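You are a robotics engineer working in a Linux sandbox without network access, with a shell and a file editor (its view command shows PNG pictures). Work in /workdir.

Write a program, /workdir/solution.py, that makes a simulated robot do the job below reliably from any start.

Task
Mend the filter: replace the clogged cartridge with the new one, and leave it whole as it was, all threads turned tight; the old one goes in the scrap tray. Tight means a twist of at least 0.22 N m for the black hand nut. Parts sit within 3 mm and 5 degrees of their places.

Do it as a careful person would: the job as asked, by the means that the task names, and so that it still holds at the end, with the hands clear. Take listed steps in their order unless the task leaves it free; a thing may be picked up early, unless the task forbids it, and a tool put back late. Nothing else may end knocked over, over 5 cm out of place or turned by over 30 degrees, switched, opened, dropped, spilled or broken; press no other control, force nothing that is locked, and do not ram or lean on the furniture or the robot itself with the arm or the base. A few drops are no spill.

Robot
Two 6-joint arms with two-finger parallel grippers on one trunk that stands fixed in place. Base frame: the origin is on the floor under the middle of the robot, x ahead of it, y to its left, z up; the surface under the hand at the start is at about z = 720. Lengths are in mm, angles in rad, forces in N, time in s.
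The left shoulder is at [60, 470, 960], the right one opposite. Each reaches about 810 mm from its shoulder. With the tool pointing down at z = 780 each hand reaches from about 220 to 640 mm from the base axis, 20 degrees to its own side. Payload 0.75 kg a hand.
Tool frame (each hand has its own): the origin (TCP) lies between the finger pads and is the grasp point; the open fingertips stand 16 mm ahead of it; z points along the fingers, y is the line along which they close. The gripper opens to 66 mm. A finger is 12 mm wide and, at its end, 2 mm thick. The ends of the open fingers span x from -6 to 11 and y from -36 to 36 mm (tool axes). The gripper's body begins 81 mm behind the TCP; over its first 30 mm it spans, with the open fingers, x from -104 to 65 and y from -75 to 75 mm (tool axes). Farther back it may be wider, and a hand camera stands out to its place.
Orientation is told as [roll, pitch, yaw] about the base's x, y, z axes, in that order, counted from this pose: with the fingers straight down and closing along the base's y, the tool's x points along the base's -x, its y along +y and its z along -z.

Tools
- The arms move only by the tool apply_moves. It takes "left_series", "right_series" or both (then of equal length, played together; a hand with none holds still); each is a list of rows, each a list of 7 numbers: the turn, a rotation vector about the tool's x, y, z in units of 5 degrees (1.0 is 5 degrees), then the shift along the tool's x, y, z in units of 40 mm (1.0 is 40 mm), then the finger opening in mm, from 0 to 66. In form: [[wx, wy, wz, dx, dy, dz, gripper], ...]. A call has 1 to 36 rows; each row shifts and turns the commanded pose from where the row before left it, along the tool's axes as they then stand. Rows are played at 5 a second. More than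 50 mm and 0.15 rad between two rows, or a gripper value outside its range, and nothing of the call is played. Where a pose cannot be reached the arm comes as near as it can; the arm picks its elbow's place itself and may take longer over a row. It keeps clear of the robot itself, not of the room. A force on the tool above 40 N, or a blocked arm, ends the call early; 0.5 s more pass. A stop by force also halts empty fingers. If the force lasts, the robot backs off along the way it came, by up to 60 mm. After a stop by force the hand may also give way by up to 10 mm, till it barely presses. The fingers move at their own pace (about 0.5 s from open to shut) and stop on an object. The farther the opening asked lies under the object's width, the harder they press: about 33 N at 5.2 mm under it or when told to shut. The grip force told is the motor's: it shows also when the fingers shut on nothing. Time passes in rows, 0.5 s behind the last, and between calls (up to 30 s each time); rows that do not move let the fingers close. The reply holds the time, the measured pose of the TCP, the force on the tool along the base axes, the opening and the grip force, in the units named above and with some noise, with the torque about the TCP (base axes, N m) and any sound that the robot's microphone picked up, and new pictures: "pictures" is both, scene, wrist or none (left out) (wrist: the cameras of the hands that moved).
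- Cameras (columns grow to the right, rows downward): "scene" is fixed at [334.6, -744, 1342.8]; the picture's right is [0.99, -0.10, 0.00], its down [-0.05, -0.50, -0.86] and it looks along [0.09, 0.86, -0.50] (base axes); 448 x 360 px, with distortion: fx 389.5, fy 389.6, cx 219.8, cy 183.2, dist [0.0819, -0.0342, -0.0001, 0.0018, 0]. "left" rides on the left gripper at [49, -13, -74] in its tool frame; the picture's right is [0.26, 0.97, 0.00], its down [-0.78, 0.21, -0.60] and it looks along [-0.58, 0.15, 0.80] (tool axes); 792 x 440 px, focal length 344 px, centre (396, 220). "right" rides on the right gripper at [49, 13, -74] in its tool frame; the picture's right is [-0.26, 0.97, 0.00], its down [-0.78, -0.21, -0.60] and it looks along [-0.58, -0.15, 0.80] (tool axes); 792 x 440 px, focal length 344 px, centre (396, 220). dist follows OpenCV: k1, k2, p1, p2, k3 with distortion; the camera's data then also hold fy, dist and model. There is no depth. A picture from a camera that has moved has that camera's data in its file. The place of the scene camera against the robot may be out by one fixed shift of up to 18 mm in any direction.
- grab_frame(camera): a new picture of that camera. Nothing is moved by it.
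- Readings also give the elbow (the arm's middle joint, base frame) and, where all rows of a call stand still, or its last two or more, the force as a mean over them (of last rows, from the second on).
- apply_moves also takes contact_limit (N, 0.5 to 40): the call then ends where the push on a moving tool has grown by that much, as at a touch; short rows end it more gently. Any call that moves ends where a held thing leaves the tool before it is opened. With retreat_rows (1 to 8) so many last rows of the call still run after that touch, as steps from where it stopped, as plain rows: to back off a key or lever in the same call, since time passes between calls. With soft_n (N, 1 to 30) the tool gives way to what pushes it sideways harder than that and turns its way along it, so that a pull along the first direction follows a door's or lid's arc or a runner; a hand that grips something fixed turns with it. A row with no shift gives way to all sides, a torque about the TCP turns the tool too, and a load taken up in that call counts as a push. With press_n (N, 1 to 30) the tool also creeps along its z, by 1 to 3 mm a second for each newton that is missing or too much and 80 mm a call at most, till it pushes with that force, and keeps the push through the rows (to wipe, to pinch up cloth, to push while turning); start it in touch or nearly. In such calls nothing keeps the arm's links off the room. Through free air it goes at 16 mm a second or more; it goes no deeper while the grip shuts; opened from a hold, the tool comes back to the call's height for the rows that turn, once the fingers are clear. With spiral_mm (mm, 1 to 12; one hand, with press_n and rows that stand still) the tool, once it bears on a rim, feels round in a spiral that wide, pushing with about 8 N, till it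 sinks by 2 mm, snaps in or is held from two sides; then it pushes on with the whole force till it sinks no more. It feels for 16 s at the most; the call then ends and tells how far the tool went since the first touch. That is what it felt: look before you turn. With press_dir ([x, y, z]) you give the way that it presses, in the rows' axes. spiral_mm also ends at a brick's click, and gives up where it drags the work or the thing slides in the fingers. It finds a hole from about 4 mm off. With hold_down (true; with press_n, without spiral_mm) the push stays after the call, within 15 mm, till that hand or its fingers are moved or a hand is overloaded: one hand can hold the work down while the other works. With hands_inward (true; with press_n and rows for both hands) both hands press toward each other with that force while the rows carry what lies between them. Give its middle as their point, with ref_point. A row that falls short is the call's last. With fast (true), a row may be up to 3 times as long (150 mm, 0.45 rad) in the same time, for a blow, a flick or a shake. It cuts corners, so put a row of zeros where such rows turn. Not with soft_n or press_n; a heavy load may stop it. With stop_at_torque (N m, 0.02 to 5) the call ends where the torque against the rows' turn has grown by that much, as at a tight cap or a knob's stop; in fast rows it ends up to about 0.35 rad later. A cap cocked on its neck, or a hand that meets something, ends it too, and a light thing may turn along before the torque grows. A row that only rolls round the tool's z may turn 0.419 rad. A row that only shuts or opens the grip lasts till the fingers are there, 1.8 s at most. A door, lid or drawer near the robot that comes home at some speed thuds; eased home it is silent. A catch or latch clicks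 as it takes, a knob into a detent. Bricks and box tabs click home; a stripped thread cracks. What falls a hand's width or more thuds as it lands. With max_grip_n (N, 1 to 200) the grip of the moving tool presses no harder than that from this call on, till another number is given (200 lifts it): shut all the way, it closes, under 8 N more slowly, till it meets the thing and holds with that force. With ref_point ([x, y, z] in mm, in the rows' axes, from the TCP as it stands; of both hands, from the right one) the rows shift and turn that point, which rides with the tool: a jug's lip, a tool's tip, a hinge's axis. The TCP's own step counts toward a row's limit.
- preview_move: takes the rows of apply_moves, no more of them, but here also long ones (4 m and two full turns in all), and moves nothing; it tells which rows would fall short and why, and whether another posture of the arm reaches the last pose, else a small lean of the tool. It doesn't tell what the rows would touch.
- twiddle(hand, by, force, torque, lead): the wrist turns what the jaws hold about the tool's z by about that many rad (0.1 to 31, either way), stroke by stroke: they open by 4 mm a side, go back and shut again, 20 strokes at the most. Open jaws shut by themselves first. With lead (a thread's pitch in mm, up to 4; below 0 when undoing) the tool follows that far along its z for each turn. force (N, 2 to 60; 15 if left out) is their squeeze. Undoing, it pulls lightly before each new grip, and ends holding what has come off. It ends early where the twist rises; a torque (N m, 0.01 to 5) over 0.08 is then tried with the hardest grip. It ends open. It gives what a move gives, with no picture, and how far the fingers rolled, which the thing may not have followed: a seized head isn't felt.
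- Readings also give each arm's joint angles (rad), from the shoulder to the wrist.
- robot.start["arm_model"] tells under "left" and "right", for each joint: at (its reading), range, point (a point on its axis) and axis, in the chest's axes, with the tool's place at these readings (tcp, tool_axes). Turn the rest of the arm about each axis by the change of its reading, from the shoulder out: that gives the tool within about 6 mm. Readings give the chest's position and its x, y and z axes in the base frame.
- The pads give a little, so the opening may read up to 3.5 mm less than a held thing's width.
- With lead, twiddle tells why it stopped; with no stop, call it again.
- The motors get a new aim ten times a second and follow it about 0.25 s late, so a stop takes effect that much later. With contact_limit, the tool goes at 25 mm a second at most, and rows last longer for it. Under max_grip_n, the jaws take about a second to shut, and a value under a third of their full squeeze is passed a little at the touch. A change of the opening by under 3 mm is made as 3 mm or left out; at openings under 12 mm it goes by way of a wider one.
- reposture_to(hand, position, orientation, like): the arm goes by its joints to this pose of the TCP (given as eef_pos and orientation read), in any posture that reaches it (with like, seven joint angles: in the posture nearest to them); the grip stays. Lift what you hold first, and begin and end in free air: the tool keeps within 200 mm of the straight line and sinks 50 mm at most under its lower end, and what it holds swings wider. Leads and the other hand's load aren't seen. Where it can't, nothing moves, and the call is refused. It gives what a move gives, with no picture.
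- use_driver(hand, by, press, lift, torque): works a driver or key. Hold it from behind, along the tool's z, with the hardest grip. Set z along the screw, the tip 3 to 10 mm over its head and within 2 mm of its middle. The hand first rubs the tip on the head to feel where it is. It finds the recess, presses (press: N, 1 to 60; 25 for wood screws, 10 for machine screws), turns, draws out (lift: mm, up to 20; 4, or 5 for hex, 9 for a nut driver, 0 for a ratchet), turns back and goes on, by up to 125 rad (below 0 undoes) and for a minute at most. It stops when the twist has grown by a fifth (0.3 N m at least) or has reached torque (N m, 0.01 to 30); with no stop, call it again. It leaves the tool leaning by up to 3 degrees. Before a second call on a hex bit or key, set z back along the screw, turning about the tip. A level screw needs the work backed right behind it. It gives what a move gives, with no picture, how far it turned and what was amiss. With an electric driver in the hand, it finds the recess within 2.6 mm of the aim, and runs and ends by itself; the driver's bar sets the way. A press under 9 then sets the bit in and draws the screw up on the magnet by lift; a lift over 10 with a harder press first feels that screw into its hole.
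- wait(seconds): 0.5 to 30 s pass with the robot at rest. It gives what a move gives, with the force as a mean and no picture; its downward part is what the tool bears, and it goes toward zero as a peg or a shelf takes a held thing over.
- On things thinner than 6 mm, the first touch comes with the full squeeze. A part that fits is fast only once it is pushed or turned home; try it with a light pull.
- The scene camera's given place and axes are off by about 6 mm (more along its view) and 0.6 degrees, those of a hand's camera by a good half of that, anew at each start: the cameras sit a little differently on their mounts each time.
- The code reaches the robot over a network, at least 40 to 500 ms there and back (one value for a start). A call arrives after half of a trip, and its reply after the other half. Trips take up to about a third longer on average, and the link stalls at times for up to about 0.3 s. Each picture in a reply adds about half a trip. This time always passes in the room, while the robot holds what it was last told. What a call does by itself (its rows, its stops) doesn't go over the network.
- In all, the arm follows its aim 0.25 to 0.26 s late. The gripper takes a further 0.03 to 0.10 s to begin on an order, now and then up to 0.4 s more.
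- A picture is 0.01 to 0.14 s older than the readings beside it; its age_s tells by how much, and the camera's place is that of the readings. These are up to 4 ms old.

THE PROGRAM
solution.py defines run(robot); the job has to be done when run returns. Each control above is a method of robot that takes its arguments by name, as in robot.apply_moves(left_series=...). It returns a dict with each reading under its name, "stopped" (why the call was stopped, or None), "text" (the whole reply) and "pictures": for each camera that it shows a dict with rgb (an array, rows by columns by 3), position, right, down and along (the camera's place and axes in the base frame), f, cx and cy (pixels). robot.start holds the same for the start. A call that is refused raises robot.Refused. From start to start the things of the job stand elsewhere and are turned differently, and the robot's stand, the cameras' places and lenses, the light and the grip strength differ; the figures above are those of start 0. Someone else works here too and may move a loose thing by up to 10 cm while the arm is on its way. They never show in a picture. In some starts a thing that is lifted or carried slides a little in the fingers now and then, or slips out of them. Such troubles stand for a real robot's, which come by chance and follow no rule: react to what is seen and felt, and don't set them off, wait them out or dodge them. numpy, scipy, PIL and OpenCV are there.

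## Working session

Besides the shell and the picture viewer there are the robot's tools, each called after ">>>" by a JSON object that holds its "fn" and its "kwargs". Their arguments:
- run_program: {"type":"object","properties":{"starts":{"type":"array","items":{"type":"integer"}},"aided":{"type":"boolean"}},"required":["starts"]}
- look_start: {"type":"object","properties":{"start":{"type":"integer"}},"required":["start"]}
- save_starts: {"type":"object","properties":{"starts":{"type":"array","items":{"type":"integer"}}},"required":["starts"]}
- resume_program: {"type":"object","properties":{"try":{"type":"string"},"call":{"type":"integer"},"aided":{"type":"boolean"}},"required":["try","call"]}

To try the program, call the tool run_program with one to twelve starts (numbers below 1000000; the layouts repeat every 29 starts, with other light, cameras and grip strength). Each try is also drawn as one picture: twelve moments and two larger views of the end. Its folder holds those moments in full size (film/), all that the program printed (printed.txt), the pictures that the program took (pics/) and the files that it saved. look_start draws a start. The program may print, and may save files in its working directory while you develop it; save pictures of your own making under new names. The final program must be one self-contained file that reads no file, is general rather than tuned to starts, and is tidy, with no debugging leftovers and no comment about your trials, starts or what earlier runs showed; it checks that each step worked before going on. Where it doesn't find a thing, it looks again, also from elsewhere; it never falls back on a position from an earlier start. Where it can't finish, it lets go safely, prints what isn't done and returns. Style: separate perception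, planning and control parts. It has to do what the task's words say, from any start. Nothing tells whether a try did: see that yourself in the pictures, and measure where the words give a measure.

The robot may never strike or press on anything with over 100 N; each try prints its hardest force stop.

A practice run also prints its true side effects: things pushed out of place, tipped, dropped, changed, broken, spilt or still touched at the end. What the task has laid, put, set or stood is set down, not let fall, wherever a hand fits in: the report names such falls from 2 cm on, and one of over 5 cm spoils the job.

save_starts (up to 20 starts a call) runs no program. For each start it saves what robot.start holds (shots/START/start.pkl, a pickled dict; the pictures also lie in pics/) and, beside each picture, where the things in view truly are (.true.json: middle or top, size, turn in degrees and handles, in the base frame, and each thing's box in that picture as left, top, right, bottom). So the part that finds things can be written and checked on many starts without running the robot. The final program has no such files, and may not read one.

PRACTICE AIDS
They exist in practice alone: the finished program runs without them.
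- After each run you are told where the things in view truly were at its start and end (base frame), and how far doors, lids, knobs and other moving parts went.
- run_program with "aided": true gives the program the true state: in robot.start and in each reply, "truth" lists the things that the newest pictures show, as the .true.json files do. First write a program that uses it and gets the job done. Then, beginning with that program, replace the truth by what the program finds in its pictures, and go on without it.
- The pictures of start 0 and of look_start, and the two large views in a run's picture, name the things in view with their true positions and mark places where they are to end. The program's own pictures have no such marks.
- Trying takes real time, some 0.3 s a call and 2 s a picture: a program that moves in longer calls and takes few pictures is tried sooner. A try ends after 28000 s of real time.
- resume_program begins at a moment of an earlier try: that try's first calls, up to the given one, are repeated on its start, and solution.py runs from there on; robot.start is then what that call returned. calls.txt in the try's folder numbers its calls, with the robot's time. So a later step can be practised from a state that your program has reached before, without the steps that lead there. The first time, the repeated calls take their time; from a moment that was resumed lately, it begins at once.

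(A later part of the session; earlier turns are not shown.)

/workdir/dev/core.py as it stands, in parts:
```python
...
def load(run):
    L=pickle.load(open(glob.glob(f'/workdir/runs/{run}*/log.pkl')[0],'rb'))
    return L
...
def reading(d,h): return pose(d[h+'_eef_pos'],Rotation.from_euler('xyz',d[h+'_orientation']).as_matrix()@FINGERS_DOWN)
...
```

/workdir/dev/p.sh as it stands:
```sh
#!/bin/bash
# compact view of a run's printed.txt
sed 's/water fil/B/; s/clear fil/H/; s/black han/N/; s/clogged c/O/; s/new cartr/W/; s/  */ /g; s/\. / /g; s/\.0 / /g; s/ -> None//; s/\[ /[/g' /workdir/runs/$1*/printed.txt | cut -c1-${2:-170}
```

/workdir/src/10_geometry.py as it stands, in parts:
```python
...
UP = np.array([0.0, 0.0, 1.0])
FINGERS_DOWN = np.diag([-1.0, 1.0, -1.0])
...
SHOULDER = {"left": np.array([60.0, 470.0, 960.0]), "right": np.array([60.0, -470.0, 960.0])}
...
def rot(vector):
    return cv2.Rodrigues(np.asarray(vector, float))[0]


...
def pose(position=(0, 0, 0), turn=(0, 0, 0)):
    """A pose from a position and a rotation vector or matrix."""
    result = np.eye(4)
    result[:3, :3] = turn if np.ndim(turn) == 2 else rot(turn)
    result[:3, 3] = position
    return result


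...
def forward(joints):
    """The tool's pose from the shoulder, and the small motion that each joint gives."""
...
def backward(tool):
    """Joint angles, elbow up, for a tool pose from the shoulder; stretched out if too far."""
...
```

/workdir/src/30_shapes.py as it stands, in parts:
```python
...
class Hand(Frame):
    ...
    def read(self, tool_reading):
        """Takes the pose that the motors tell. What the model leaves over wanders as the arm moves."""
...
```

```bash
cd /workdir; cat > dev/k8.py <<'E'
exec(open('/workdir/dev/core.py').read())
np.set_printoptions(precision=2)
h='right'
L=load('017')+load('018')[1:262]
prev=None; out=[]
for i,(nm,kw,d) in enumerate(L):
    if nm=='reposture_to' and kw['hand']==h: C=pose(kw['position'],Rotation.from_euler('xyz',kw['orientation']).as_matrix()@FINGERS_DOWN)
    if nm=='apply_moves' and h+'_series' in kw:
        Q=[backward(pose(-SHOULDER[h])@C)]
        for r in kw[h+'_series']:
            C=C@pose(np.array(r[3:6])*40,np.array(r[:3])*np.radians(5)); Q.append(backward(pose(-SHOULDER[h])@C))
        q=backward(pose(-SHOULDER[h])@reading(d,h)); Q=np.array(Q); qq=np.array(d[h+'_joint angles'])
        if len(Q)>=5 and prev is not None and np.abs(Q[-1]-Q[-2]).max()>1e-3:
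            out.append((i,q,(q-prev)*1e3,(Q[-2]-Q[-1])*1e3,(Q[-2]-q)*1e3,qq))
    if h+'_eef_pos' in d: prev=backward(pose(-SHOULDER[h])@reading(d,h))
for i,q,dq,lead,e,qq in out[10:60]:
    print(i,'dq',dq[[1,2,4]].round(),'e',e[[1,2,4]].round(1),'q-qq',((q-qq[[0,1,3,4,5,6]]*[1,1,1,1,1,1])*1e3).round(1))
E
python3 dev/k8.py | sed 's/  */ /g'
```

```text
22 dq [ 88. -6. -84.] e [ -6.5 -12.1 -4.4] q-qq [-0.3 0.5 1.1 1. -2.8 1.1]
23 dq [ 11. -1. -10.] e [-5.5 -2.2 -6.2] q-qq [ 0.7 0.1 0.3 -0.5 -1.1 2. ]
24 dq [ 7. 0. -8.] e [-2.5 -3.5 -7.4] q-qq [-0.8 0.5 0.8 -0.4 -0.5 2.4]
25 dq [ -0. 0. -12.] e [ 8. -9.5 -5.1] q-qq [-0.5 -1.6 1.2 -0.3 -2.1 0.2]
29 dq [-83. 1. 83.] e [-30.4 -7.6 -0.2] q-qq [-0.1 -0.9 -0.6 -1.5 -2.2 3.4]
32 dq [-212. -291. 363.] e [ -3.9 -13.8 1.4] q-qq [-1.3 -0.2 0.4 2. -0.7 -1.4]
34 dq [ 91. 67. -164.] e [-0.9 -2.3 -4.9] q-qq [-0.7 -1.5 3.2 0.3 -4.3 0.4]
36 dq [ 10. 7. -11.] e [-3.1 -6. -4.4] q-qq [-0.8 -0.8 -0.6 0.4 -1.2 0.9]
37 dq [ 35. 10. -48.] e [-2.2 -6.4 -2.1] q-qq [-0.6 0.9 -0.7 1. 0. 1.3]
38 dq [ 64. 1. -60.] e [-8.6 -1.6 -6.2] q-qq [-0.3 0.4 0.4 0.3 -1.5 1.3]
42 dq [-10. -8. 21.] e [-35.3 -12.6 0.8] q-qq [ 0.1 0.2 0.7 0. -1.7 2.3]
44 dq [-16. -8. 23.] e [-36.3 -17.3 8.4] q-qq [-0. -0.3 1.6 0.3 -2. 0.6]
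46 dq [-109. -241. 354.] e [-37.5 -13.8 0.8] q-qq [-0.7 -0. 0.1 0.3 -1.5 1.6]
50 dq [-1. -0. 5.] e [-18.9 -19.6 3.5] q-qq [-1.2 0.5 0.1 0.1 -0.2 1.5]
51 dq [-703. 905. -223.] e [-19.5 4.4 -6.1] q-qq [ 1. 1.8 -0.8 -0.8 -2.1 2.8]
54 dq [ 239. 237. -462.] e [-1.5 0.8 -3.7] q-qq [-0.1 -0.4 0.7 1.7 -1.5 1.1]
57 dq [ 101. 43. -140.] e [ 3.1 -4.7 -6.6] q-qq [-2.1 -1.2 -0.3 1.5 -0.9 -1.3]
58 dq [ 14. -1. -11.] e [ 2.6 -1.3 -13.1] q-qq [-1.5 0.3 -0.8 1.9 -0.8 -0.2]
59 dq [ 6. 4. -19.] e [ 11.2 -2.3 -11. ] q-qq [-1.9 -0.1 0.2 0.9 0.7 0.8]
60 dq [ 3. 2. -16.] e [ 22.8 -1.2 -12.4] q-qq [-0.3 1.9 -0.1 1.9 -1.2 -0.7]
64 dq [-207. -20. 217.] e [-10.9 -19.5 3.9] q-qq [-0.2 -0.1 0.8 -0.6 -2.2 1.7]
67 dq [ 133. -371. 111.] e [-4.7 -9.6 -2.6] q-qq [ 0.4 -1.5 -0.3 -1.2 -0.2 4. ]
69 dq [-529. 50. 565.] e [ -8.1 -18.4 2.1] q-qq [ 0.4 0.4 -1. -0.8 0. 2.3]
73 dq [ 881. -646. -177.] e [ 2.4 -17.8 0.6] q-qq [ 0.1 -0.3 1.4 0.1 -2.8 0.5]
75 dq [ 102. 63. -162.] e [ 0.4 -9.3 -3.2] q-qq [-0. 0.5 -0.2 1.5 -0.2 -0. ]
77 dq [ 9. -1. -11.] e [ -1. -18.4 -1.6] q-qq [-0.3 0.7 1.2 0.7 -2.7 -0.8]
78 dq [ 42. 3. -40.] e [-5.8 -3.6 -5.6] q-qq [-0.5 -1.3 1.1 0. -2.6 0.5]
79 dq [ 55. 2. -58.] e [-5.9 -3.2 -6.6] q-qq [-0.2 -1.9 1.5 0. -2.5 1.6]
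83 dq [ -5. -10. 17.] e [-37.2 -12.1 4.4] q-qq [ 0.6 -0.6 2. -0.4 -3. 2.7]
85 dq [-21. -6. 32.] e [-34. -17.2 2.2] q-qq [ 0.1 -1. 0.6 -0.1 -1. -0.1]
87 dq [-115. -197. 314.] e [-36.8 -17.5 3.4] q-qq [-0.1 -0.2 -0.6 -0. 0.2 2.6]
91 dq [-1. -8. 13.] e [-31.5 -19.2 1. ] q-qq [-0.2 -1.9 3.3 0.1 -2.9 1.2]
92 dq [-76. 121. -29.] e [ -3.4 -12.7 -7.3] q-qq [-0.1 -0.5 -1.2 -2.2 0.6 1.4]
95 dq [ 138. 208. -351.] e [ 1. -6.1 -4.6] q-qq [ 0.7 -0.4 0.4 2. -2.3 0.4]
98 dq [ 71. 22. -91.] e [-3.9 -4.5 -1. ] q-qq [ 0.6 1. -0.1 -1.3 -1.1 0.3]
99 dq [11. 2. -7.] e [-6.2 -5.3 -3.3] q-qq [ 1.2 -0. 0.2 -2.9 -1.3 2.8]
100 dq [ 4. 0. -8.] e [-1. -8.9 -6.1] q-qq [ 0.5 0.6 0.4 -0.5 -0.1 1.2]
101 dq [ -2. 6. -14.] e [10.1 -8.5 -2.3] q-qq [-0.2 -0.5 1.7 0.1 -0.3 1.7]
105 dq [-124. 2. 119.] e [-29.4 -13.9 1.5] q-qq [-0.7 -1.6 2. 2.2 -2.1 -1.3]
108 dq [-513. 548. -297.] e [ -2.1 -15.1 -7.8] q-qq [-0.7 1.6 -0.9 1.3 -0.5 -1.7]
110 dq [ 633. -1026. 1001.] e [ -3.7 -13.1 -1.6] q-qq [ 0.8 0.6 -0.9 0.4 0.2 0.8]
112 dq [-1086. 914. -244.] e [-9.9 -0.9 -1.1] q-qq [ 0.2 0.8 0.3 -0.2 -0.9 2.1]
118 dq [1167. -973. -280.] e [-6.4 -7.5 -9.5] q-qq [-1.3 1.4 0.8 0.5 -1. -0.2]
120 dq [138. -43. -97.] e [ -1.8 -16.7 -7.1] q-qq [ 0.1 -0.4 1.6 -0.2 -3.9 0.3]
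122 dq [ 5. -2. -10.] e [ 3.9 -18.3 -4.1] q-qq [-0.1 0.1 0.1 0.9 -0.3 1.3]
123 dq [10. -5. 6.] e [ -4.8 -14.3 -5.8] q-qq [-0.5 2.1 -2.6 -0.8 0.5 1.2]
124 dq [ 44. -27. -22.] e [ 2.2 -19.1 -6.1] q-qq [ 0.3 -0.2 0.2 -1.1 -1. 0.4]
125 dq [ 82. -59. -20.] e [ -2.3 -18.6 -4.9] q-qq [ 0.5 -0.2 2.2 -1.3 -2.1 2. ]
127 dq [-5. -6. 18.] e [-38.5 -15. -3.7] q-qq [-0.8 0.4 -0.7 0.5 -0.7 -0.5]
128 dq [ -9. -28. 42.] e [-43.6 -13.7 -4.7] q-qq [-0.3 -0.4 0.6 -1.7 -0.2 2.4]
```

```bash
cd /workdir; cat >> dev/k8.py <<'E'
print('----')
R=[];X=[];Y=[]
for i,q,dq,lead,e,qq in out:
    T,S=forward(q); rad=rot(UP*q[0])[:,0]
    if T[2,3]+960>1000 or i in (24,25,58,59,60,100,101,128,129,130,80,81) : continue
    w=np.sign(lead)*(np.abs(lead)>.5)
    if (w[[1,2,4]]==0).any() or np.abs(e[1]+19-16*w[1])>9: continue
    r=np.zeros(6); r[[1,2,4]]=(e-np.array([0,-19,-9.3,0,-2,0])-w*np.array([0,16,6,0,3,0]))[[1,2,4]]
    v=S@r/1000; d=v[:3]+np.cross(v[3:],T[:3,3])
    R.append([i,-d@rad,-d[2],-r[[1,2,4]].sum(),*w[[1,2,4]],*dq[[1,2,4]]])
R=np.array(R); np.set_printoptions(precision=1); print(R[:70]); print(R[:,1:4].std(0))
E
python3 dev/k8.py | sed 's/  */ /g' | sed -n '/----/,$p'
```

```text
----
[[ 2. 1.9 0. -7.4 -1. -1. 1. -15.8 -51.1 66.8]
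 [ 3. 1.4 -0.6 -6.4 -1. 1. 1. -3.9 4.1 -0.2]
 [ 4. 1.2 -1.6 -2.2 1. 1. -1. 18.5 44.6 -69.4]
 [ 5. 1.1 -1.6 -1.8 1. 1. 1. 0.7 1.2 5. ]
 [ 8. 0.7 -0.5 -5.1 -1. -1. 1. -8. -9.3 19.9]
 [ 10. 1.7 -1.1 -7.7 -1. -1. 1. -7.5 -25.6 30.5]
 [ 19. -1.8 -0.1 1.3 1. 1. -1. 199.7 129.3 -327.5]
 [ 22. 0.7 -0.9 -0.3 1. -1. -1. 88.4 -5.6 -84. ]
 [ 23. -0.3 -0.9 2.5 1. 1. -1. 10.5 -0.8 -10.4]
 [ 32. 0.5 0. -1. 1. -1. 1. -212.2 -290.9 363.3]
 [ 34. 0.4 1.3 -3.2 1. 1. -1. 90.6 66.8 -163.6]
 [ 36. -0.7 -0.8 2.2 1. 1. -1. 9.7 7.2 -10.9]
 [ 37. -0.3 -0.5 -0.6 1. 1. -1. 34.7 9.9 -47.8]
 [ 38. -0.3 -2.4 5.1 1. 1. -1. 64.5 1.1 -59.5]
 [ 42. 0.8 0.7 -2.2 -1. -1. 1. -10.4 -8.2 21.5]
 [ 44. 0.7 -1.1 -4.1 -1. -1. 1. -16.5 -8.1 22.7]
 [ 46. 0.4 -0.8 1.1 -1. -1. 1. -108.8 -240.5 354.5]
 [ 54. 2.1 1.5 -6.9 1. 1. -1. 239.1 237. -462.2]
 [ 57. -0.1 1.5 -3.1 1. 1. -1. 101.3 43. -140.4]
 [ 67. 1.1 1. -0.4 1. -1. 1. 132.6 -371.2 111.1]
 [ 73. -0.7 1.8 -2.5 1. -1. 1. 880.7 -646. -176.9]
 [ 75. -1.3 -0.1 0.8 1. 1. -1. 101.8 63.4 -162.4]
 [ 77. -0.1 0.2 -2.3 1. -1. -1. 9.2 -0.6 -10.5]
 [ 78. -0.5 -1.5 3.7 1. 1. -1. 42. 2.8 -39.9]
 [ 79. -0.7 -1.5 4.4 1. 1. -1. 55.4 2.5 -57.8]
 [ 83. 1.5 -0.1 -4.4 -1. -1. 1. -5.4 -10.3 16.7]
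 [ 85. -0.3 -0. -0.2 -1. -1. 1. -21.4 -6.4 32. ]
 [ 87. -0.1 -1.6 1.6 -1. -1. 1. -115.2 -197.2 314.3]
 [ 91. -0.9 0.5 0.4 -1. -1. 1. -0.6 -8.1 12.8]
 [ 92. -1. 0.4 6.1 1. -1. 1. -75.6 121.5 -29.5]
 [ 95. -0.4 1.2 -1.7 1. 1. -1. 138.3 208.4 -350.9]
 [ 98. 0.2 -0.6 -2. 1. 1. -1. 71.4 21.5 -90.8]
 [ 99. -0.9 -2. 3.5 1. 1. -1. 11. 2.3 -7.2]
 [ 105. 1.2 3.1 -7.5 -1. -1. 1. -124.3 1.9 118.7]
 [ 110. 0. 0.3 1.1 1. -1. 1. 633. -1026. 1000.7]
 [ 118. -0.3 0.2 6. 1. -1. 1. 1166.9 -973.3 -279.7]
 [ 120. -0.6 0.1 2.3 1. -1. -1. 138.2 -43.2 -97. ]
 [ 122. 0.1 3.2 -4.9 1. -1. -1. 4.5 -2.4 -10.3]
 [ 123. -1.2 -1.1 7.6 1. -1. 1. 10. -4.7 5.7]
 [ 124. -0.6 1.8 -0.3 1. -1. -1. 43.6 -27.2 -22.5]
 [ 125. -0.8 -0.7 2.5 1. -1. -1. 82. -59. -20.1]
 [ 127. -1.4 -2.3 7.8 -1. -1. 1. -4.7 -5.7 17.5]
 [ 131. 0.8 -0.8 -1.1 -1. 1. -1. -467.9 799.5 -345.9]
 [ 136. 0.4 0.8 -2.8 -1. 1. -1. -0.1 8.3 -11.1]
 [ 137. 0.1 0. -2.4 -1. 1. -1. -1.6 5.3 -3.9]
 [ 138. -0.7 -0. 1.7 -1. 1. -1. -0.8 1.3 3.1]
 [ 139. 0.4 0.7 -1.4 -1. 1. -1. 0.6 -1.9 -2.2]
 [ 140. 0. 1.3 -4. -1. 1. -1. -4.1 5.3 -4.4]
 [ 153. 0.5 0.2 2. 1. 1. -1. 21.8 37.5 -59.3]
 [ 154. -1.2 0.5 7. 1. 1. -1. 97.3 130.7 -223.6]
 [ 157. -0.7 -0.2 0.9 1. -1. -1. 3.6 -1.9 -16.8]
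 [ 158. -0.8 0.4 4.5 1. 1. 1. 0.9 5.9 12. ]
 [ 159. -1.3 -0.6 5.4 1. -1. -1. 2.1 -7.6 -7.4]
 [ 160. -0.9 -0.3 7.8 1. 1. -1. 1.7 4.4 5. ]
 [ 162. -0.8 -0.5 3.5 1. 1. 1. -0.6 10.9 6.3]
 [ 163. -2.1 -1.7 8.3 1. -1. -1. 1.3 -5. -1.4]
 [ 167. -3.3 -2.4 10.9 1. 1. 1. -0.6 3.1 4. ]
 [ 168. -1.2 -0.9 2.7 1. -1. -1. 0.4 -0.9 -7.1]
 [ 169. -1.7 -0.6 3.7 1. -1. 1. -1.4 0.8 3.9]
 [ 171. -3.1 -1.8 8.6 1. 1. 1. -0.1 2.2 2.8]
 [ 172. -1.3 -0.5 2.4 1. -1. -1. 0.5 -1.5 -3.9]
 [ 173. -1.8 0.3 7.7 1. -1. 1. -0. -3.8 10.8]
 [ 174. -1.2 -1.7 6.9 1. 1. -1. 4.6 7.2 -7. ]
 [ 178. 0.4 0.6 2.5 1. 1. 1. 7.2 2.3 4.8]
 [ 181. 2.4 2.6 -8.6 -1. -1. -1. -3.8 1.5 -7.7]
 [ 182. -0.5 0.5 4.3 1. 1. 1. 2. 1.8 8. ]
 [ 184. -2.4 -2.4 11.5 1. 1. 1. 4.5 -2.3 6.5]
 [ 185. 1.2 -0. 0.6 -1. 1. -1. 0.2 -1.5 -1.2]
 [ 186. 0.9 2.4 -4.4 -1. 1. -1. -8. 5.2 -2.4]
 [ 187. -3.2 -2.1 11.2 1. 1. 1. 4.4 0.8 1.7]]
[1.3 1.6 5. ]
```

```bash
cd /workdir; dev/p.sh 018 150 | grep -v '^ T' | head -130
```

```text
#0 t761 > take Widge 
#1 t765 > reach right Widge 
#3 r new 145 0.90 1.1 | tray 107 0.75 1.1
#5 r new 217 0.91 1.4 | tray 90 0.89 1.0
 < reach True
#10 fingers 0.00 -> 43.3 [523.2 -50.2 796 ] Fz -0.1 Tz 0.01 gap 43.3 q5 0.008 
#10 t782 > lift right Widge 
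 < lift True
#13 t788 > put right Widge 
#13 t788 > carry right Widge 
#17 l base 106 0.69 0.5 | nut 22 0.84 0.3 | old 54 0.62 0.1 | new 92 0.89 0.5 | tray 125 0.70 0.8 [new [1.8 2.4 171.7] lean 0.4]
#17 t796 > line_up right Widge 130.00 0.80
#18 r new 259 0.89 1.6 [new [1.8 2.6 171.8] lean 0.8]
#19 l base 105 0.72 0.2 | nut 22 0.79 0.2 | old 54 0.63 0.1 | new 92 0.90 0.5 | tray 125 0.70 0.8 [new [1.9 2.5 171.8] lean 0.8]
#28 r new 259 0.89 0.5 [new [0.4 1.4 168 ] lean 0.2]
#29 l base 105 0.78 0.4 | nut 22 0.84 0.2 | old 54 0.64 0.2 | new 92 0.90 1 | tray 124 0.69 0.8 [new [0.5 1.4 168.1] lean 0.2]
#35 r new 259 0.89 0.3 [new [-0.7 -0.1 165.3] lean 0.1]
#36 l base 105 0.70 0.2 | nut 22 0.84 0.3 | old 54 0.63 0.1 | new 91 0.89 0.5 | tray 124 0.70 0.6 [new [-0.7 -0.1 165.2] lean 0.1]
#38 t828 > line_up right Widge 26.00 0.80
#39 r base 57 0.99 0.8 | new 257 0.74 0.8 [new [-1.3 -1.3 63.7] lean 0.1]
#40 l base 92 0.70 0.2 | new 78 0.82 0.4 | tray 124 0.69 0.7 [new [-1.3 -1.2 63.7] lean 0.1]
#49 r base 56 0.99 0.3 | new 257 0.73 0.7 [new [-0 1.2 61.2] lean 0.2]
#50 l base 93 0.69 0.2 | new 76 0.80 0.3 | tray 124 0.69 0.6 [new [-0 1.1 61.2] lean 0.2]
#59 r base 59 0.98 0.6 | new 257 0.74 0.6 | tray 20 1.00 0.6 [new [-1.7 -1.6 56.9] lean 0.4]
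#60 l base 93 0.69 0.2 | new 75 0.79 0.5 | tray 124 0.69 0.8 [new [-1.7 -1.6 56.9] lean 0.4]
#63 r base 58 0.99 0.4 | new 257 0.73 0.6 [new [-0.9 0.1 59.3] lean 0.1]
#64 l base 92 0.70 0.1 | new 76 0.78 0.3 | tray 124 0.69 0.6 [new [-0.9 0.1 59.3] lean 0.1]
#73 r base 55 0.97 0.2 | new 257 0.73 0.6 [new [-0.1 2.1 60.3] lean 0.4]
#74 l base 92 0.67 0.1 | new 76 0.79 0.5 | tray 124 0.69 0.5 [new [-0.1 2.1 60.4] lean 0.4]
#82 feel -> True [386.6 -73.2 830.3] Fz 1.6 Tz 0.1 gap 43.3 q5 0.085 
#83 relax [386.9 -73.7 830.3] Fz -5 Tz -0.07 gap 43.3 q5 0.084 
#84 l base 88 0.64 0.1 | new 75 0.71 0.9 | tray 124 0.69 0.5 [new [1.2 -0.1 34 ] lean 0.4]
 < carry -0.04552360055174631
#84 t890 > release right Widge 
#85 fingers 66.00 -> 65.9 [387.1 -74.1 830.6] Fz -5.1 Tz -0.05 gap 65.9 q5 0.091 
#87 r base 257 0.85 0.9 | tray 108 0.83 0.7
 < release True
#87 t895 > take housing 
#88 t899 > reach right housing 
#90 r base 48 1.00 0.4 | hous 119 0.91 1.2 | old 108 0.82 1.2
#92 r hous 178 0.78 1.1 | old 130 0.84 0.5
 < reach True
#102 fingers 0.00 -> 58.2 [362.9 -418.4 813.6] Fz -0.5 Tz 0.04 gap 58.2 q5 0.014 
#102 t924 > lift right housing 
 < lift True
#105 t929 > put right housing 
#105 t929 > carry right housing 
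#109 l base 201 0.79 0.4 | hous 41 0.81 1.2 | nut 21 0.75 0.2 | old 54 0.62 0.2 | tray 127 0.71 1 [hous [1.7 1 163 ] lean 0.3]
#109 t939 > line_up right housing 138.00 0.80
#110 r hous 169 0.89 1.1 [hous [0.7 1.9 163.3] lean 0.6]
#111 l base 205 0.77 0.2 | hous 41 0.84 0.9 | nut 21 0.75 0.3 | old 54 0.64 0.1 | tray 127 0.72 0.7 [hous [0.8 1.7 163.4] lean 0.6]
#120 r hous 169 0.90 0.3 [hous [0.3 1.6 162.2] lean 0.1]
#121 l base 203 0.77 0.2 | hous 41 0.80 0.7 | nut 21 0.80 0.2 | old 54 0.63 0.3 | tray 126 0.71 0.8 [hous [0.4 1.5 162.3] lean 0.1]
#130 r hous 169 0.89 0.3 [hous [0.4 0.5 164.6] lean 0.0]
#131 l base 206 0.76 0.4 | hous 41 0.83 0.8 | nut 21 0.80 0.3 | old 54 0.64 0.2 | tray 126 0.71 0.5 [hous [0.5 0.3 164.7] lean 0.0]
#134 t978 > line_up right housing 26.00 0.80
#135 r base 71 0.97 0.4 | hous 169 0.85 0.6 | tray 47 1.00 0.5 [hous [-3.5 -3.2 49.6] lean 0.4]
#136 l base 110 0.67 0.2 | hous 40 0.74 0.5 | tray 126 0.71 0.6 [hous [-3.5 -3.3 49.7] lean 0.4]
#145 r base 64 0.99 0.4 | hous 169 0.82 0.5 | tray 41 1.00 0.6 [hous [-0.4 -0.3 51 ] lean 0.0]
#146 l base 110 0.69 0.2 | hous 40 0.73 0.7 | tray 126 0.71 0.4 [hous [-0.4 -0.4 51.1] lean 0.0]
#153 feel -> True [387.7 -71.9 838.8] Fz 4.6 Tz 0.04 gap 58 q5 0.011 
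#154 relax [387.7 -72 838.9] Fz -2 Tz -0.06 gap 58 q5 0.013 
#155 l base 89 0.72 0.5 | tray 126 0.70 0.5 [hous [1.4 1 26.3] lean 0.4]
 < carry 0.3259289522571862
#155 t1006 > release right housing 
#156 fingers 66.00 -> 65.9 [388 -72.3 839 ] Fz -2.5 Tz -0.01 gap 65.9 q5 0.015 
#158 r base 216 0.93 0.6 | tray 124 0.83 0.5
 < release True
#158 t1010 > take nut 
#159 t1015 > reach right nut 
#161 r nut 69 0.95 0.3 | old 144 0.85 1.2
#163 r nut 96 0.74 0.5 | old 79 0.83 0.9
 < reach True
#174 fingers 0.00 -> 35.7 [482.1 -308.5 742.4] Fz -0.3 Tz 0.08 gap 35.7 q5 0.007 
#174 t1040 > lift right nut 
 < lift True
#177 t1046 > carry right nut 
#181 l base 104 0.84 1 | tray 89 0.93 0.3 [nut [1.3 1.2 166.3] lean 0.1]
#181 t1056 > line_up right nut 12.80 0.80
#182 r base 189 0.79 0.9 | nut 82 0.89 0.8 | tray 81 0.93 0.7 [nut [1.7 1.7 166.6] lean 0.5]
#183 l base 104 0.84 0.6 | tray 89 0.94 0.2 [nut [1.7 1.7 166.6] lean 0.5]
#189 r base 190 0.77 0.7 | nut 83 0.87 0.2 | tray 84 0.93 0.7 [nut [-0.3 0.3 163.7] lean 0.2]
#190 l base 103 0.80 0.4 | tray 88 0.94 0.2 [nut [-0.3 0.3 163.7] lean 0.2]
#194 feel -> True [386 -73.7 893.5] Fz 2.5 Tz -0.01 gap 35.7 q5 0.005 
#195 relax [386.1 -73.6 893.9] Fz -2.9 Tz 0.01 gap 35.7 q5 0.002 
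#196 l base 99 0.78 0.3 | tray 87 0.93 0.5 [nut [0.9 0.4 151.7] lean 0.2]
 < carry 0.505052265664176
#197 r base 196 0.80 2 | nut 83 0.82 0.2 | tray 89 0.92 0.5 [nut [0.5 0.7 152 ] lean 0.3]
#197 t1075 > turn_nut right -2.51
#198 press 4.00 [386.4 -73.5 893.6] Fz 16 Tz 0.04 gap 35.7 q5 0.003 
#199 roll 2.51 0.41 [386.5 -70.7 892.8] Fz 7.3 Tz 0.08 gap 35.7 q5 2.496 
#200 l base 102 0.81 0.3 | tray 88 0.91 0.5
#201 r base 252 0.73 2.1
#201 t1081 > regrip right 1.00
#202 relax [385.9 -71.1 892.9] Fz -6.4 Tz 0 gap 35.7 q5 2.498 
#203 fingers 52.00 -> 51.9 [386.9 -70.8 894.1] Fz -3.4 Tz -0.04 gap 51.9 q5 2.496 
#204 roll -5.09 0.41 [387.3 -69.8 895.1] Fz 1 Tz 0.03 gap 51.9 q5 -2.586 
#205 r base 336 0.74 4.3
#208 fingers 0.00 -> 35.3 [386.3 -72.3 892.5] Fz -0.1 Tz -0.03 gap 35.3 q5 -2.591 
 < regrip -5.2
#208 t1094 > turn_nut right -5.20
#209 press 4.00 [386.5 -72.4 892.4] Fz 15.5 Tz -0.03 gap 35.3 q5 -2.589 
#210 roll 5.20 0.41 [385.1 -72.3 891.6] Fz 8.8 Tz 0.08 gap 35.3 q5 2.600 
#210 t1098 > regrip right 1.00
#211 relax [384.7 -72.4 891.7] Fz -1.3 Tz 0.02 gap 35.3 q5 2.601 
#212 fingers 52.00 -> 52.3 [384.9 -72.9 891.9] Fz -0.6 Tz -0.02 gap 52.3 q5 2.598 
#213 roll -5.19 0.41 [385.4 -72.2 892.7] Fz -1.2 Tz 0.03 gap 52.3 q5 -2.583 
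#214 r base 333 0.75 2.1
#216 fingers 0.00 -> 35.1 [385.4 -72.6 893.2] Fz -0.1 Tz -0.04 gap 35.1 q5 -2.593 
 < regrip -5.2
#216 t1109 > turn_nut right -5.20
#217 press 4.00 [385.4 -72.6 893.2] Fz 17 Tz 0.01 gap 35.1 q5 -2.593 
#218 roll 5.20 0.41 [384.6 -72 891.8] Fz 12.4 Tz 0.03 gap 34.9 q5 2.602 
#218 t1114 > regrip right 1.00
#219 relax [384.5 -71.9 891.9] Fz -0.8 Tz -0.03 gap 34.9 q5 2.603 
#220 fingers 52.00 -> 51.9 [384.5 -72.1 891.9] Fz -1.2 Tz -0.02 gap 51.9 q5 2.604 
#221 roll -5.20 0.41 [385.1 -71.6 892.5] Fz -3.1 Tz -0.06 gap 51.9 q5 -2.586 
#222 r base 328 0.78 1.3
#224 fingers 0.00 -> 34.9 [384.7 -72.3 891.9] Fz 0.5 Tz 0.05 gap 34.9 q5 -2.595 
 < regrip -5.2
#224 t1125 > turn_nut right -5.20
#225 press 4.00 [384.9 -72.3 891.8] Fz 15.1 Tz 0.02 gap 34.9 q5 -2.594 
#226 roll 5.20 0.41 [384.4 -72 890.5] Fz 11.6 Tz 0.04 gap 34.9 q5 2.598 
#226 t1130 > regrip right 1.00
#227 relax [384.3 -71.9 890.5] Fz -1.7 Tz -0.01 gap 34.9 q5 2.604 
#228 fingers 52.00 -> 51.9 [384.3 -72 890.5] Fz -1.1 Tz -0.02 gap 51.9 q5 2.604 
#229 roll -5.20 0.41 [385.2 -71.7 890.9] Fz 0.3 Tz 0.07 gap 51.9 q5 -2.589 
#230 r base 329 0.78 1.1
#233 fingers 0.00 -> 34.9 [383.9 -72.5 892.2] Fz 0.9 Tz 0.03 gap 34.9 q5 -2.598 
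 < regrip -5.2
```

```bash
cd /workdir; cat shots/26/pics/*scene*.true.json | head -c 2500; echo; cat dev/t1.py dev/t2.py dev/t3.py
```

```text
{"time_s": 0.0, "things": [{"name": "water filter base", "centre": [541.0, -270.0, 797.0], "size": [195.0, 118.0, 154.0], "yaw": -70.0, "tilt": 0, "foot_top_z": [720.0, 874.0], "box": [193, 269, 272, 348]}, {"name": "new cartridge", "centre": [461.0, -4.0, 770.0], "size": [44.0, 44.0, 100.0], "yaw": 34.0, "tilt": 0, "foot_top_z": [720.0, 820.0], "box": [179, 182, 200, 229]}, {"name": "clear filter housing", "centre": [518.0, -232.0, 805.0], "size": [60.0, 60.0, 118.0], "yaw": -70.0, "tilt": 0, "foot_top_z": [746.0, 864.0], "box": [209, 237, 244, 304]}, {"name": "black hand nut", "centre": [518.0, -232.0, 877.0], "size": [37.0, 37.0, 26.0], "yaw": -70.0, "tilt": 0, "foot_top_z": [864.0, 890.0], "box": [217, 227, 238, 250]}, {"name": "clogged cartridge", "centre": [518.0, -232.0, 804.0], "size": [44.0, 44.0, 100.0], "yaw": -70.0, "tilt": 0, "foot_top_z": [754.0, 854.0], "box": [214, 257, 239, 298]}, {"name": "filter scrap", "top": [610.0, 90.0, 724.0], "size": [144.0, 134.0], "yaw": -87.0}, {"name": "scrap tray", "centre": [610.0, 90.0, 737.0], "size": [150.0, 140.0, 35.0], "yaw": -87.0, "tilt": 0, "foot_top_z": [720.0, 755.0], "box": [217, 164, 284, 214]}]}
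exec(open('/workdir/dev/core.py').read())
L=load(sys.argv[1]); S=Scene(); ims=[]; n=0
for i,(nm,kw,d) in enumerate(L):
    if 'left_eef_pos' in d:
        for h in HANDS: S.hands[h].read(reading(d,h)); S.hands[h].gap=d[h+'_finger_gap']
    for c,p in d['pictures'].items():
        if c=='scene': continue
        t0=time.process_time(); v=S.view(c,rgb(p)); o=[]
        f=Fit(v,[v.hand],S.solids()); r=f.run(); v.mask_fingers(); o.append('fing %s %.2f'%(r,f.support))
        for name in ('base','tray','new cartridge'):
            t=S.things[name]
            if not t.known: r=S.search(v,t); o.append('search %s %s'%(name,r))
            else:
                f=Fit(v,S.group(t),S.solids()); r=f.run(); o.append('%s %s %d %.2f %.1f'%(name[:4],r,f.count,f.support,f.surprise))
        print(i,c[0],' | '.join(o),'%.1fs'%(time.process_time()-t0))
        ims.append(draw(S,v,label=str(i)))
for name in ('base','tray','new cartridge'): t=S.things[name]; print(name,t.position(),round(yaw(t.pose()),1))
for h in HANDS: print(h,S.hands[h].linkage.local*1000,difference(CAMERA_MOUNT[h],S.hands[h].mount.local)*[1,1,1,1e3,1e3,1e3])
sheet([ims[int(k)] for k in sys.argv[2:]])
exec(open('/workdir/dev/core.py').read())
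L=load(sys.argv[1]); ims=[]
for i in map(int,sys.argv[2:]):
    S=Scene(); d=L[i][2]
    for c,p in d['pictures'].items():
        if c=='scene': continue
        v=S.view(c,rgb(p)); S.fit_fingers(v); t=S.things['base']; g=S.group(t)
        for m in g: m.known=True
        C=candidates(v,g,(480,-50),330); print(i,c,len(C)); sv=S.belief.save()
        for k,c_ in enumerate(C):
            t.reset(None,c_,S.ON_TABLE*spread(40,.3)); f=Fit(v,g,S.solids()); r=f.run(.0,20); print('  ',c_[:3,3],yaw(c_),r,f.count,f.support,f.surprise,t.position(),yaw(t.pose()))
            if k==0: ims.append(draw(S,v))
            S.belief.restore(sv); v.aim()
        if not C: ims.append(draw(S,v,[v.hand]))
        pal=np.array([[40,170,200],[255,255,255],[0,0,0],[255,80,0],[0,0,255],[20,60,120]])
        ims.append(np.uint8(np.einsum('kij,kc->ijc',np.array([v.maps[k] for k in COLOURS]),pal))[::-1,::-1])
sheet(ims)
import sys; sys.path.insert(0,'/workdir')
from solution import *
import glob
L=pickle.load(open(glob.glob('/workdir/runs/014*/log.pkl')[0],'rb'))
class R: start=dict(L[245][2],pictures={}); Refused=Exception
J=Handling(Logged(R)); restore(J,SNAP); a=J.arms['right']; J.attach(a,J.nut)
t=time.time(); p=J.planner.parking(J.nut,[a.hand],lambda s:J.planner.placing(a.hand,J.nut,s)[0]<1); print(p.offset,time.time()-t)
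J.nut.reset(None,pose(p.offset),spread(1,0))
for th,on in ((J.housing,None),(J.old,Place(J.tray,UP*4)),(J.new,J.seat(J.new))):
    t=time.time(); c=J.planner.grasp(th,on); print(th.name,c and (c[0].name,lean(c[1]),c[0].reading_for(c[1])),time.time()-t)
```

```bash
cd /workdir; dev/p.sh 018 150 | tail -62; grep -n "twist\|stop" runs/018*/printed.txt | head -3; python3 - <<'E'
import pickle
L=pickle.load(open('/workdir/runs/018_start25/log.pkl','rb'))
print(L[-4][2]['text'])
E
```

```text
#251 t1177 > regrip right 1.00
#252 relax [384 -71.8 886.1] Fz -0.5 Tz 0.02 gap 35.3 q5 2.610 
#253 fingers 52.00 -> 52.3 [384.1 -71.6 886.3] Fz -1.3 Tz 0 gap 52.3 q5 2.612 
#254 roll -5.20 0.41 [384.4 -71.3 886.5] Fz -0.7 Tz 0.02 gap 52.3 q5 -2.593 
#255 r base 332 0.77 1.1
 T B [381 -113 797.] y-98 t0 | W [-0.1 -1.1 84 ] y-167 t0 | H [0.9 -0.1 85 ] y-98 t0 | N [-0.1 -0.1 158 ] y13 t0 |
#261 fingers 0.00 -> 35.5 [385.6 -71.5 889.9] Fz 0.1 Tz 0.01 gap 35.5 q5 -2.597 
 < regrip -5.2
#261 t1193 > turn_nut right -0.78
#262 press 4.00 [385.7 -71.8 889.8] Fz 11.5 Tz 0.02 gap 35.5 q5 -2.598 
#263 roll 0.78 0.41 [385.4 -72.3 889.5] Fz 15.1 Tz 0.04 gap 35.5 q5 -1.830 
#263 t1196 > turn_nut right -4.43
#264 press 8.00 [385.3 -72.3 889.5] Fz 19.5 Tz 0.08 gap 35.5 q5 -1.826 
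#265 roll 4.43 0.10 -> stopped in row 36 (right hand): the torque grew by the amoun [381.1 -68.1 888.2] Fz 0.5 Tz -0.01 gap 35.5 q5 1.693 stopped in r
#266 twist [381.1 -68.1 888.2] Fz -1.1 Tz -0.07 gap 35.5 q5 1.693 
#267 l base 87 0.46 1.3 | tray 88 0.93 0.4
 T B [376 -110 797.] y-103 t0 | W [-1 -0.2 84 ] y-171 t0 | H [0 0.8 85 ] y-102 t0 | N [-1 -0.2 157 ] y126 t0 |
#268 roll 0.04 [381.1 -68 888.2] Fz 0.3 Tz 0.12 gap 35.5 q5 1.709 
#269 twist [381.1 -68 888.2] Fz -0.2 Tz 0.13 gap 35.5 q5 1.711 
#270 l base 87 0.65 1 | tray 88 0.93 0.4
 T B [376 -109 797.] y-103 t0 | W [-1 -1.2 84 ] y-172 t0 | H [0 -0.2 85 ] y-102 t0 | N [-1 -1.2 157 ] y125 t0 |
#271 roll 0.04 [381.1 -67.9 888.2] Fz -0.7 Tz 0.2 gap 35.5 q5 1.745 
#272 twist [381.1 -67.8 888.2] Fz 0.2 Tz 0.13 gap 35.5 q5 1.747 
#273 l base 86 0.65 0.7 | tray 88 0.93 0.3
 T B [375 -109 797.] y-103 t0 | W [0 -1.2 84 ] y-172 t0 | H [1 -0.2 85 ] y-102 t0 | N [0 -1.2 157 ] y123 t0 |
#274 roll 0.04 [381 -67.6 888.2] Fz -0.2 Tz 0.21 gap 35.5 q5 1.785 
#275 twist [380.9 -67.5 888.1] Fz 0.8 Tz 0.18 gap 35.5 q5 1.789 
#276 l base 85 0.65 0.6 | tray 88 0.93 0.3
 T B [375 -109 797.] y-103 t0 | W [0 -0.2 84 ] y-172 t0 | H [1 -0.2 85 ] y-102 t0 | N [0 -0.2 157 ] y121 t0 |
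#277 roll 0.04 [381 -67.5 888.1] Fz 1 Tz 0.29 gap 35.5 q5 1.822 
#278 twist [381 -67.5 888.1] Fz -0.1 Tz 0.21 gap 35.5 q5 1.826 
#279 l base 85 0.67 0.5 | tray 88 0.93 0.3
 T B [375 -109 797.] y-103 t0 | W [0 -0.2 84 ] y-172 t0 | H [1 -0.2 85 ] y-102 t0 | N [0 -0.2 157 ] y119 t0 |
#280 roll 0.04 [381 -67.5 888.1] Fz 0.3 Tz 0.26 gap 35.5 q5 1.858 
#281 twist [381 -67.5 888.1] Fz 0.3 Tz 0.26 gap 35.5 q5 1.862 
#282 l base 85 0.66 0.5 | tray 88 0.93 0.3
 T B [375 -109 797.] y-103 t0 | W [0 -0.2 84 ] y-172 t0 | H [1 -0.2 85 ] y-102 t0 | N [0 -0.2 157 ] y117 t0 |
#283 roll 0.04 [381.2 -67.4 888.1] Fz 1.6 Tz 0.33 gap 35.5 q5 1.893 
#284 twist [381.1 -67.5 888.1] Fz 0.3 Tz 0.33 gap 35.5 q5 1.897 
#285 l base 85 0.69 0.4 | tray 88 0.94 0.3
 T B [375 -109 797.] y-103 t0 | W [0 -0.2 84 ] y-172 t0 | H [1 -0.2 85 ] y-102 t0 | N [0 -0.2 157 ] y115 t0 |
#286 roll 0.04 [381.1 -67.2 888.1] Fz 0.2 Tz 0.36 gap 35.5 q5 1.930 
#287 twist [381.2 -67.4 888.1] Fz -0.4 Tz 0.27 gap 35.5 q5 1.938 
#288 l base 85 0.67 0.3 | tray 88 0.93 0.3
 T B [375 -109 797.] y-104 t0 | W [-0.7 -0.2 84 ] y-173 t0 | H [0.3 -0.2 85 ] y-103 t0 | N [-0.7 -0.2 157 ] y112 t0 |
#289 roll 0.04 [381.4 -67.6 888.1] Fz 0 Tz 0.42 gap 35.5 q5 1.965 
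#290 twist [381.4 -67.6 888.1] Fz 0 Tz 0.35 gap 35.5 q5 1.969 
#291 l base 86 0.58 0.3 | tray 88 0.94 0.3
 T B [374 -109 797.] y-105 t0 | W [-0.5 -1.2 84 ] y-173 t0 | H [0.5 -0.2 85 ] y-104 t0 | N [-0.5 -1.2 157 ] y111 t0 |
#292 roll 0.04 [381.4 -67.7 888.1] Fz 1.6 Tz 0.4 gap 35.5 q5 2.008 
#293 twist [381.4 -67.7 888.1] Fz 1.3 Tz 0.38 gap 35.5 q5 2.010 
#294 l base 85 0.56 0.5 | tray 88 0.94 0.3
 T B [373 -109 797.] y-106 t0 | W [-0.3 -1.1 84 ] y-175 t0 | H [0.7 -0.1 85 ] y-105 t0 | N [-0.3 -1.1 157 ] y108 t0 |
#295 roll 0.04 [381.6 -67.9 888.2] Fz 0.3 Tz 0.17 gap 35.5 q5 2.061 
#296 twist [381.7 -67.8 888.1] Fz 3.3 Tz 0.29 gap 35.5 q5 2.063 
#297 l base 89 0.48 0.3 | tray 88 0.94 0.4
 T B [371 -109 797.] y-109 t0 | W [-0.6 -0.9 84 ] y-177 t0 | H [0.4 -0.9 85 ] y-108 t0 | N [-0.6 -0.9 157 ] y105 t0 |
#298 roll 0.04 [381.6 -68 888.1] Fz -0.4 Tz 0.22 gap 35.5 q5 2.102 
#299 twist [381.6 -68 888.1] Fz -0.2 Tz 0.25 gap 35.5 q5 2.104 
#300 l base 89 0.44 0.3 | tray 88 0.94 0.3
 T B [370 -109 797.] y-110 t0 | W [-0.4 -0.8 84 ] y-179 t0 | H [0.6 -0.8 85 ] y-110 t0 | N [-0.4 -0.8 157 ] y103 t0 |
#301 roll 0.04 [381.5 -67.8 888.1] Fz 0.3 Tz 0.46 gap 35.5 q5 2.125 
220:#265 roll 4.43 0.10 -> stopped in row 36 (right hand): the torque grew by the amoun [381.1 -68.1 888.2] Fz 0.5 Tz -0.01 gap 35.5 q5 1.693 stopped in row 36 (right hand): the torque grew by the amount asked; the commanded pose is now the measured one
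221:#266 twist [381.1 -68.1 888.2] Fz -1.1 Tz -0.07 gap 35.5 q5 1.693 
225:#269 twist [381.1 -68.  888.2] Fz -0.2 Tz 0.13 gap 35.5 q5 1.711 
clock: 1249.1
left_eef_pos: [265.5, 75.3, 1130.2]
left_orientation: [-0.016, -0.4, -0.941]
left_ft_force: [0.0, 0.0, 0.3]
left_wrist_torque: [0.0, -0.01, -0.01]
left_finger_gap: 65.9
left_finger_force: 0.1
left_joint angles: [1.114, 0.047, 0.0, 1.333, -0.052, 1.367, 0.169]
left_elbow: [92.0, 404.2, 1257.1]
right_eef_pos: [376.1, -68.8, 890.5]
right_orientation: [-0.014, 0.035, -1.224]
right_ft_force: [0.0, -3.3, -0.4]
right_wrist_torque: [0.2, -0.09, 0.22]
right_finger_gap: 35.5
right_finger_force: 28.3
right_joint angles: [0.89, 0.611, 0.0, 1.236, 0.038, 1.29, 2.101]
right_elbow: [199.0, -299.0, 1172.1]
right joints allow a turn about the tool's z of: [0.873, -5.061]
chest position: [-0.1, 0.2, 960.2]
chest axes: [[1.0, 0.0, 0.0], [0.0, 1.0, 0.0], [0.0, 0.0, 1.0]]
```

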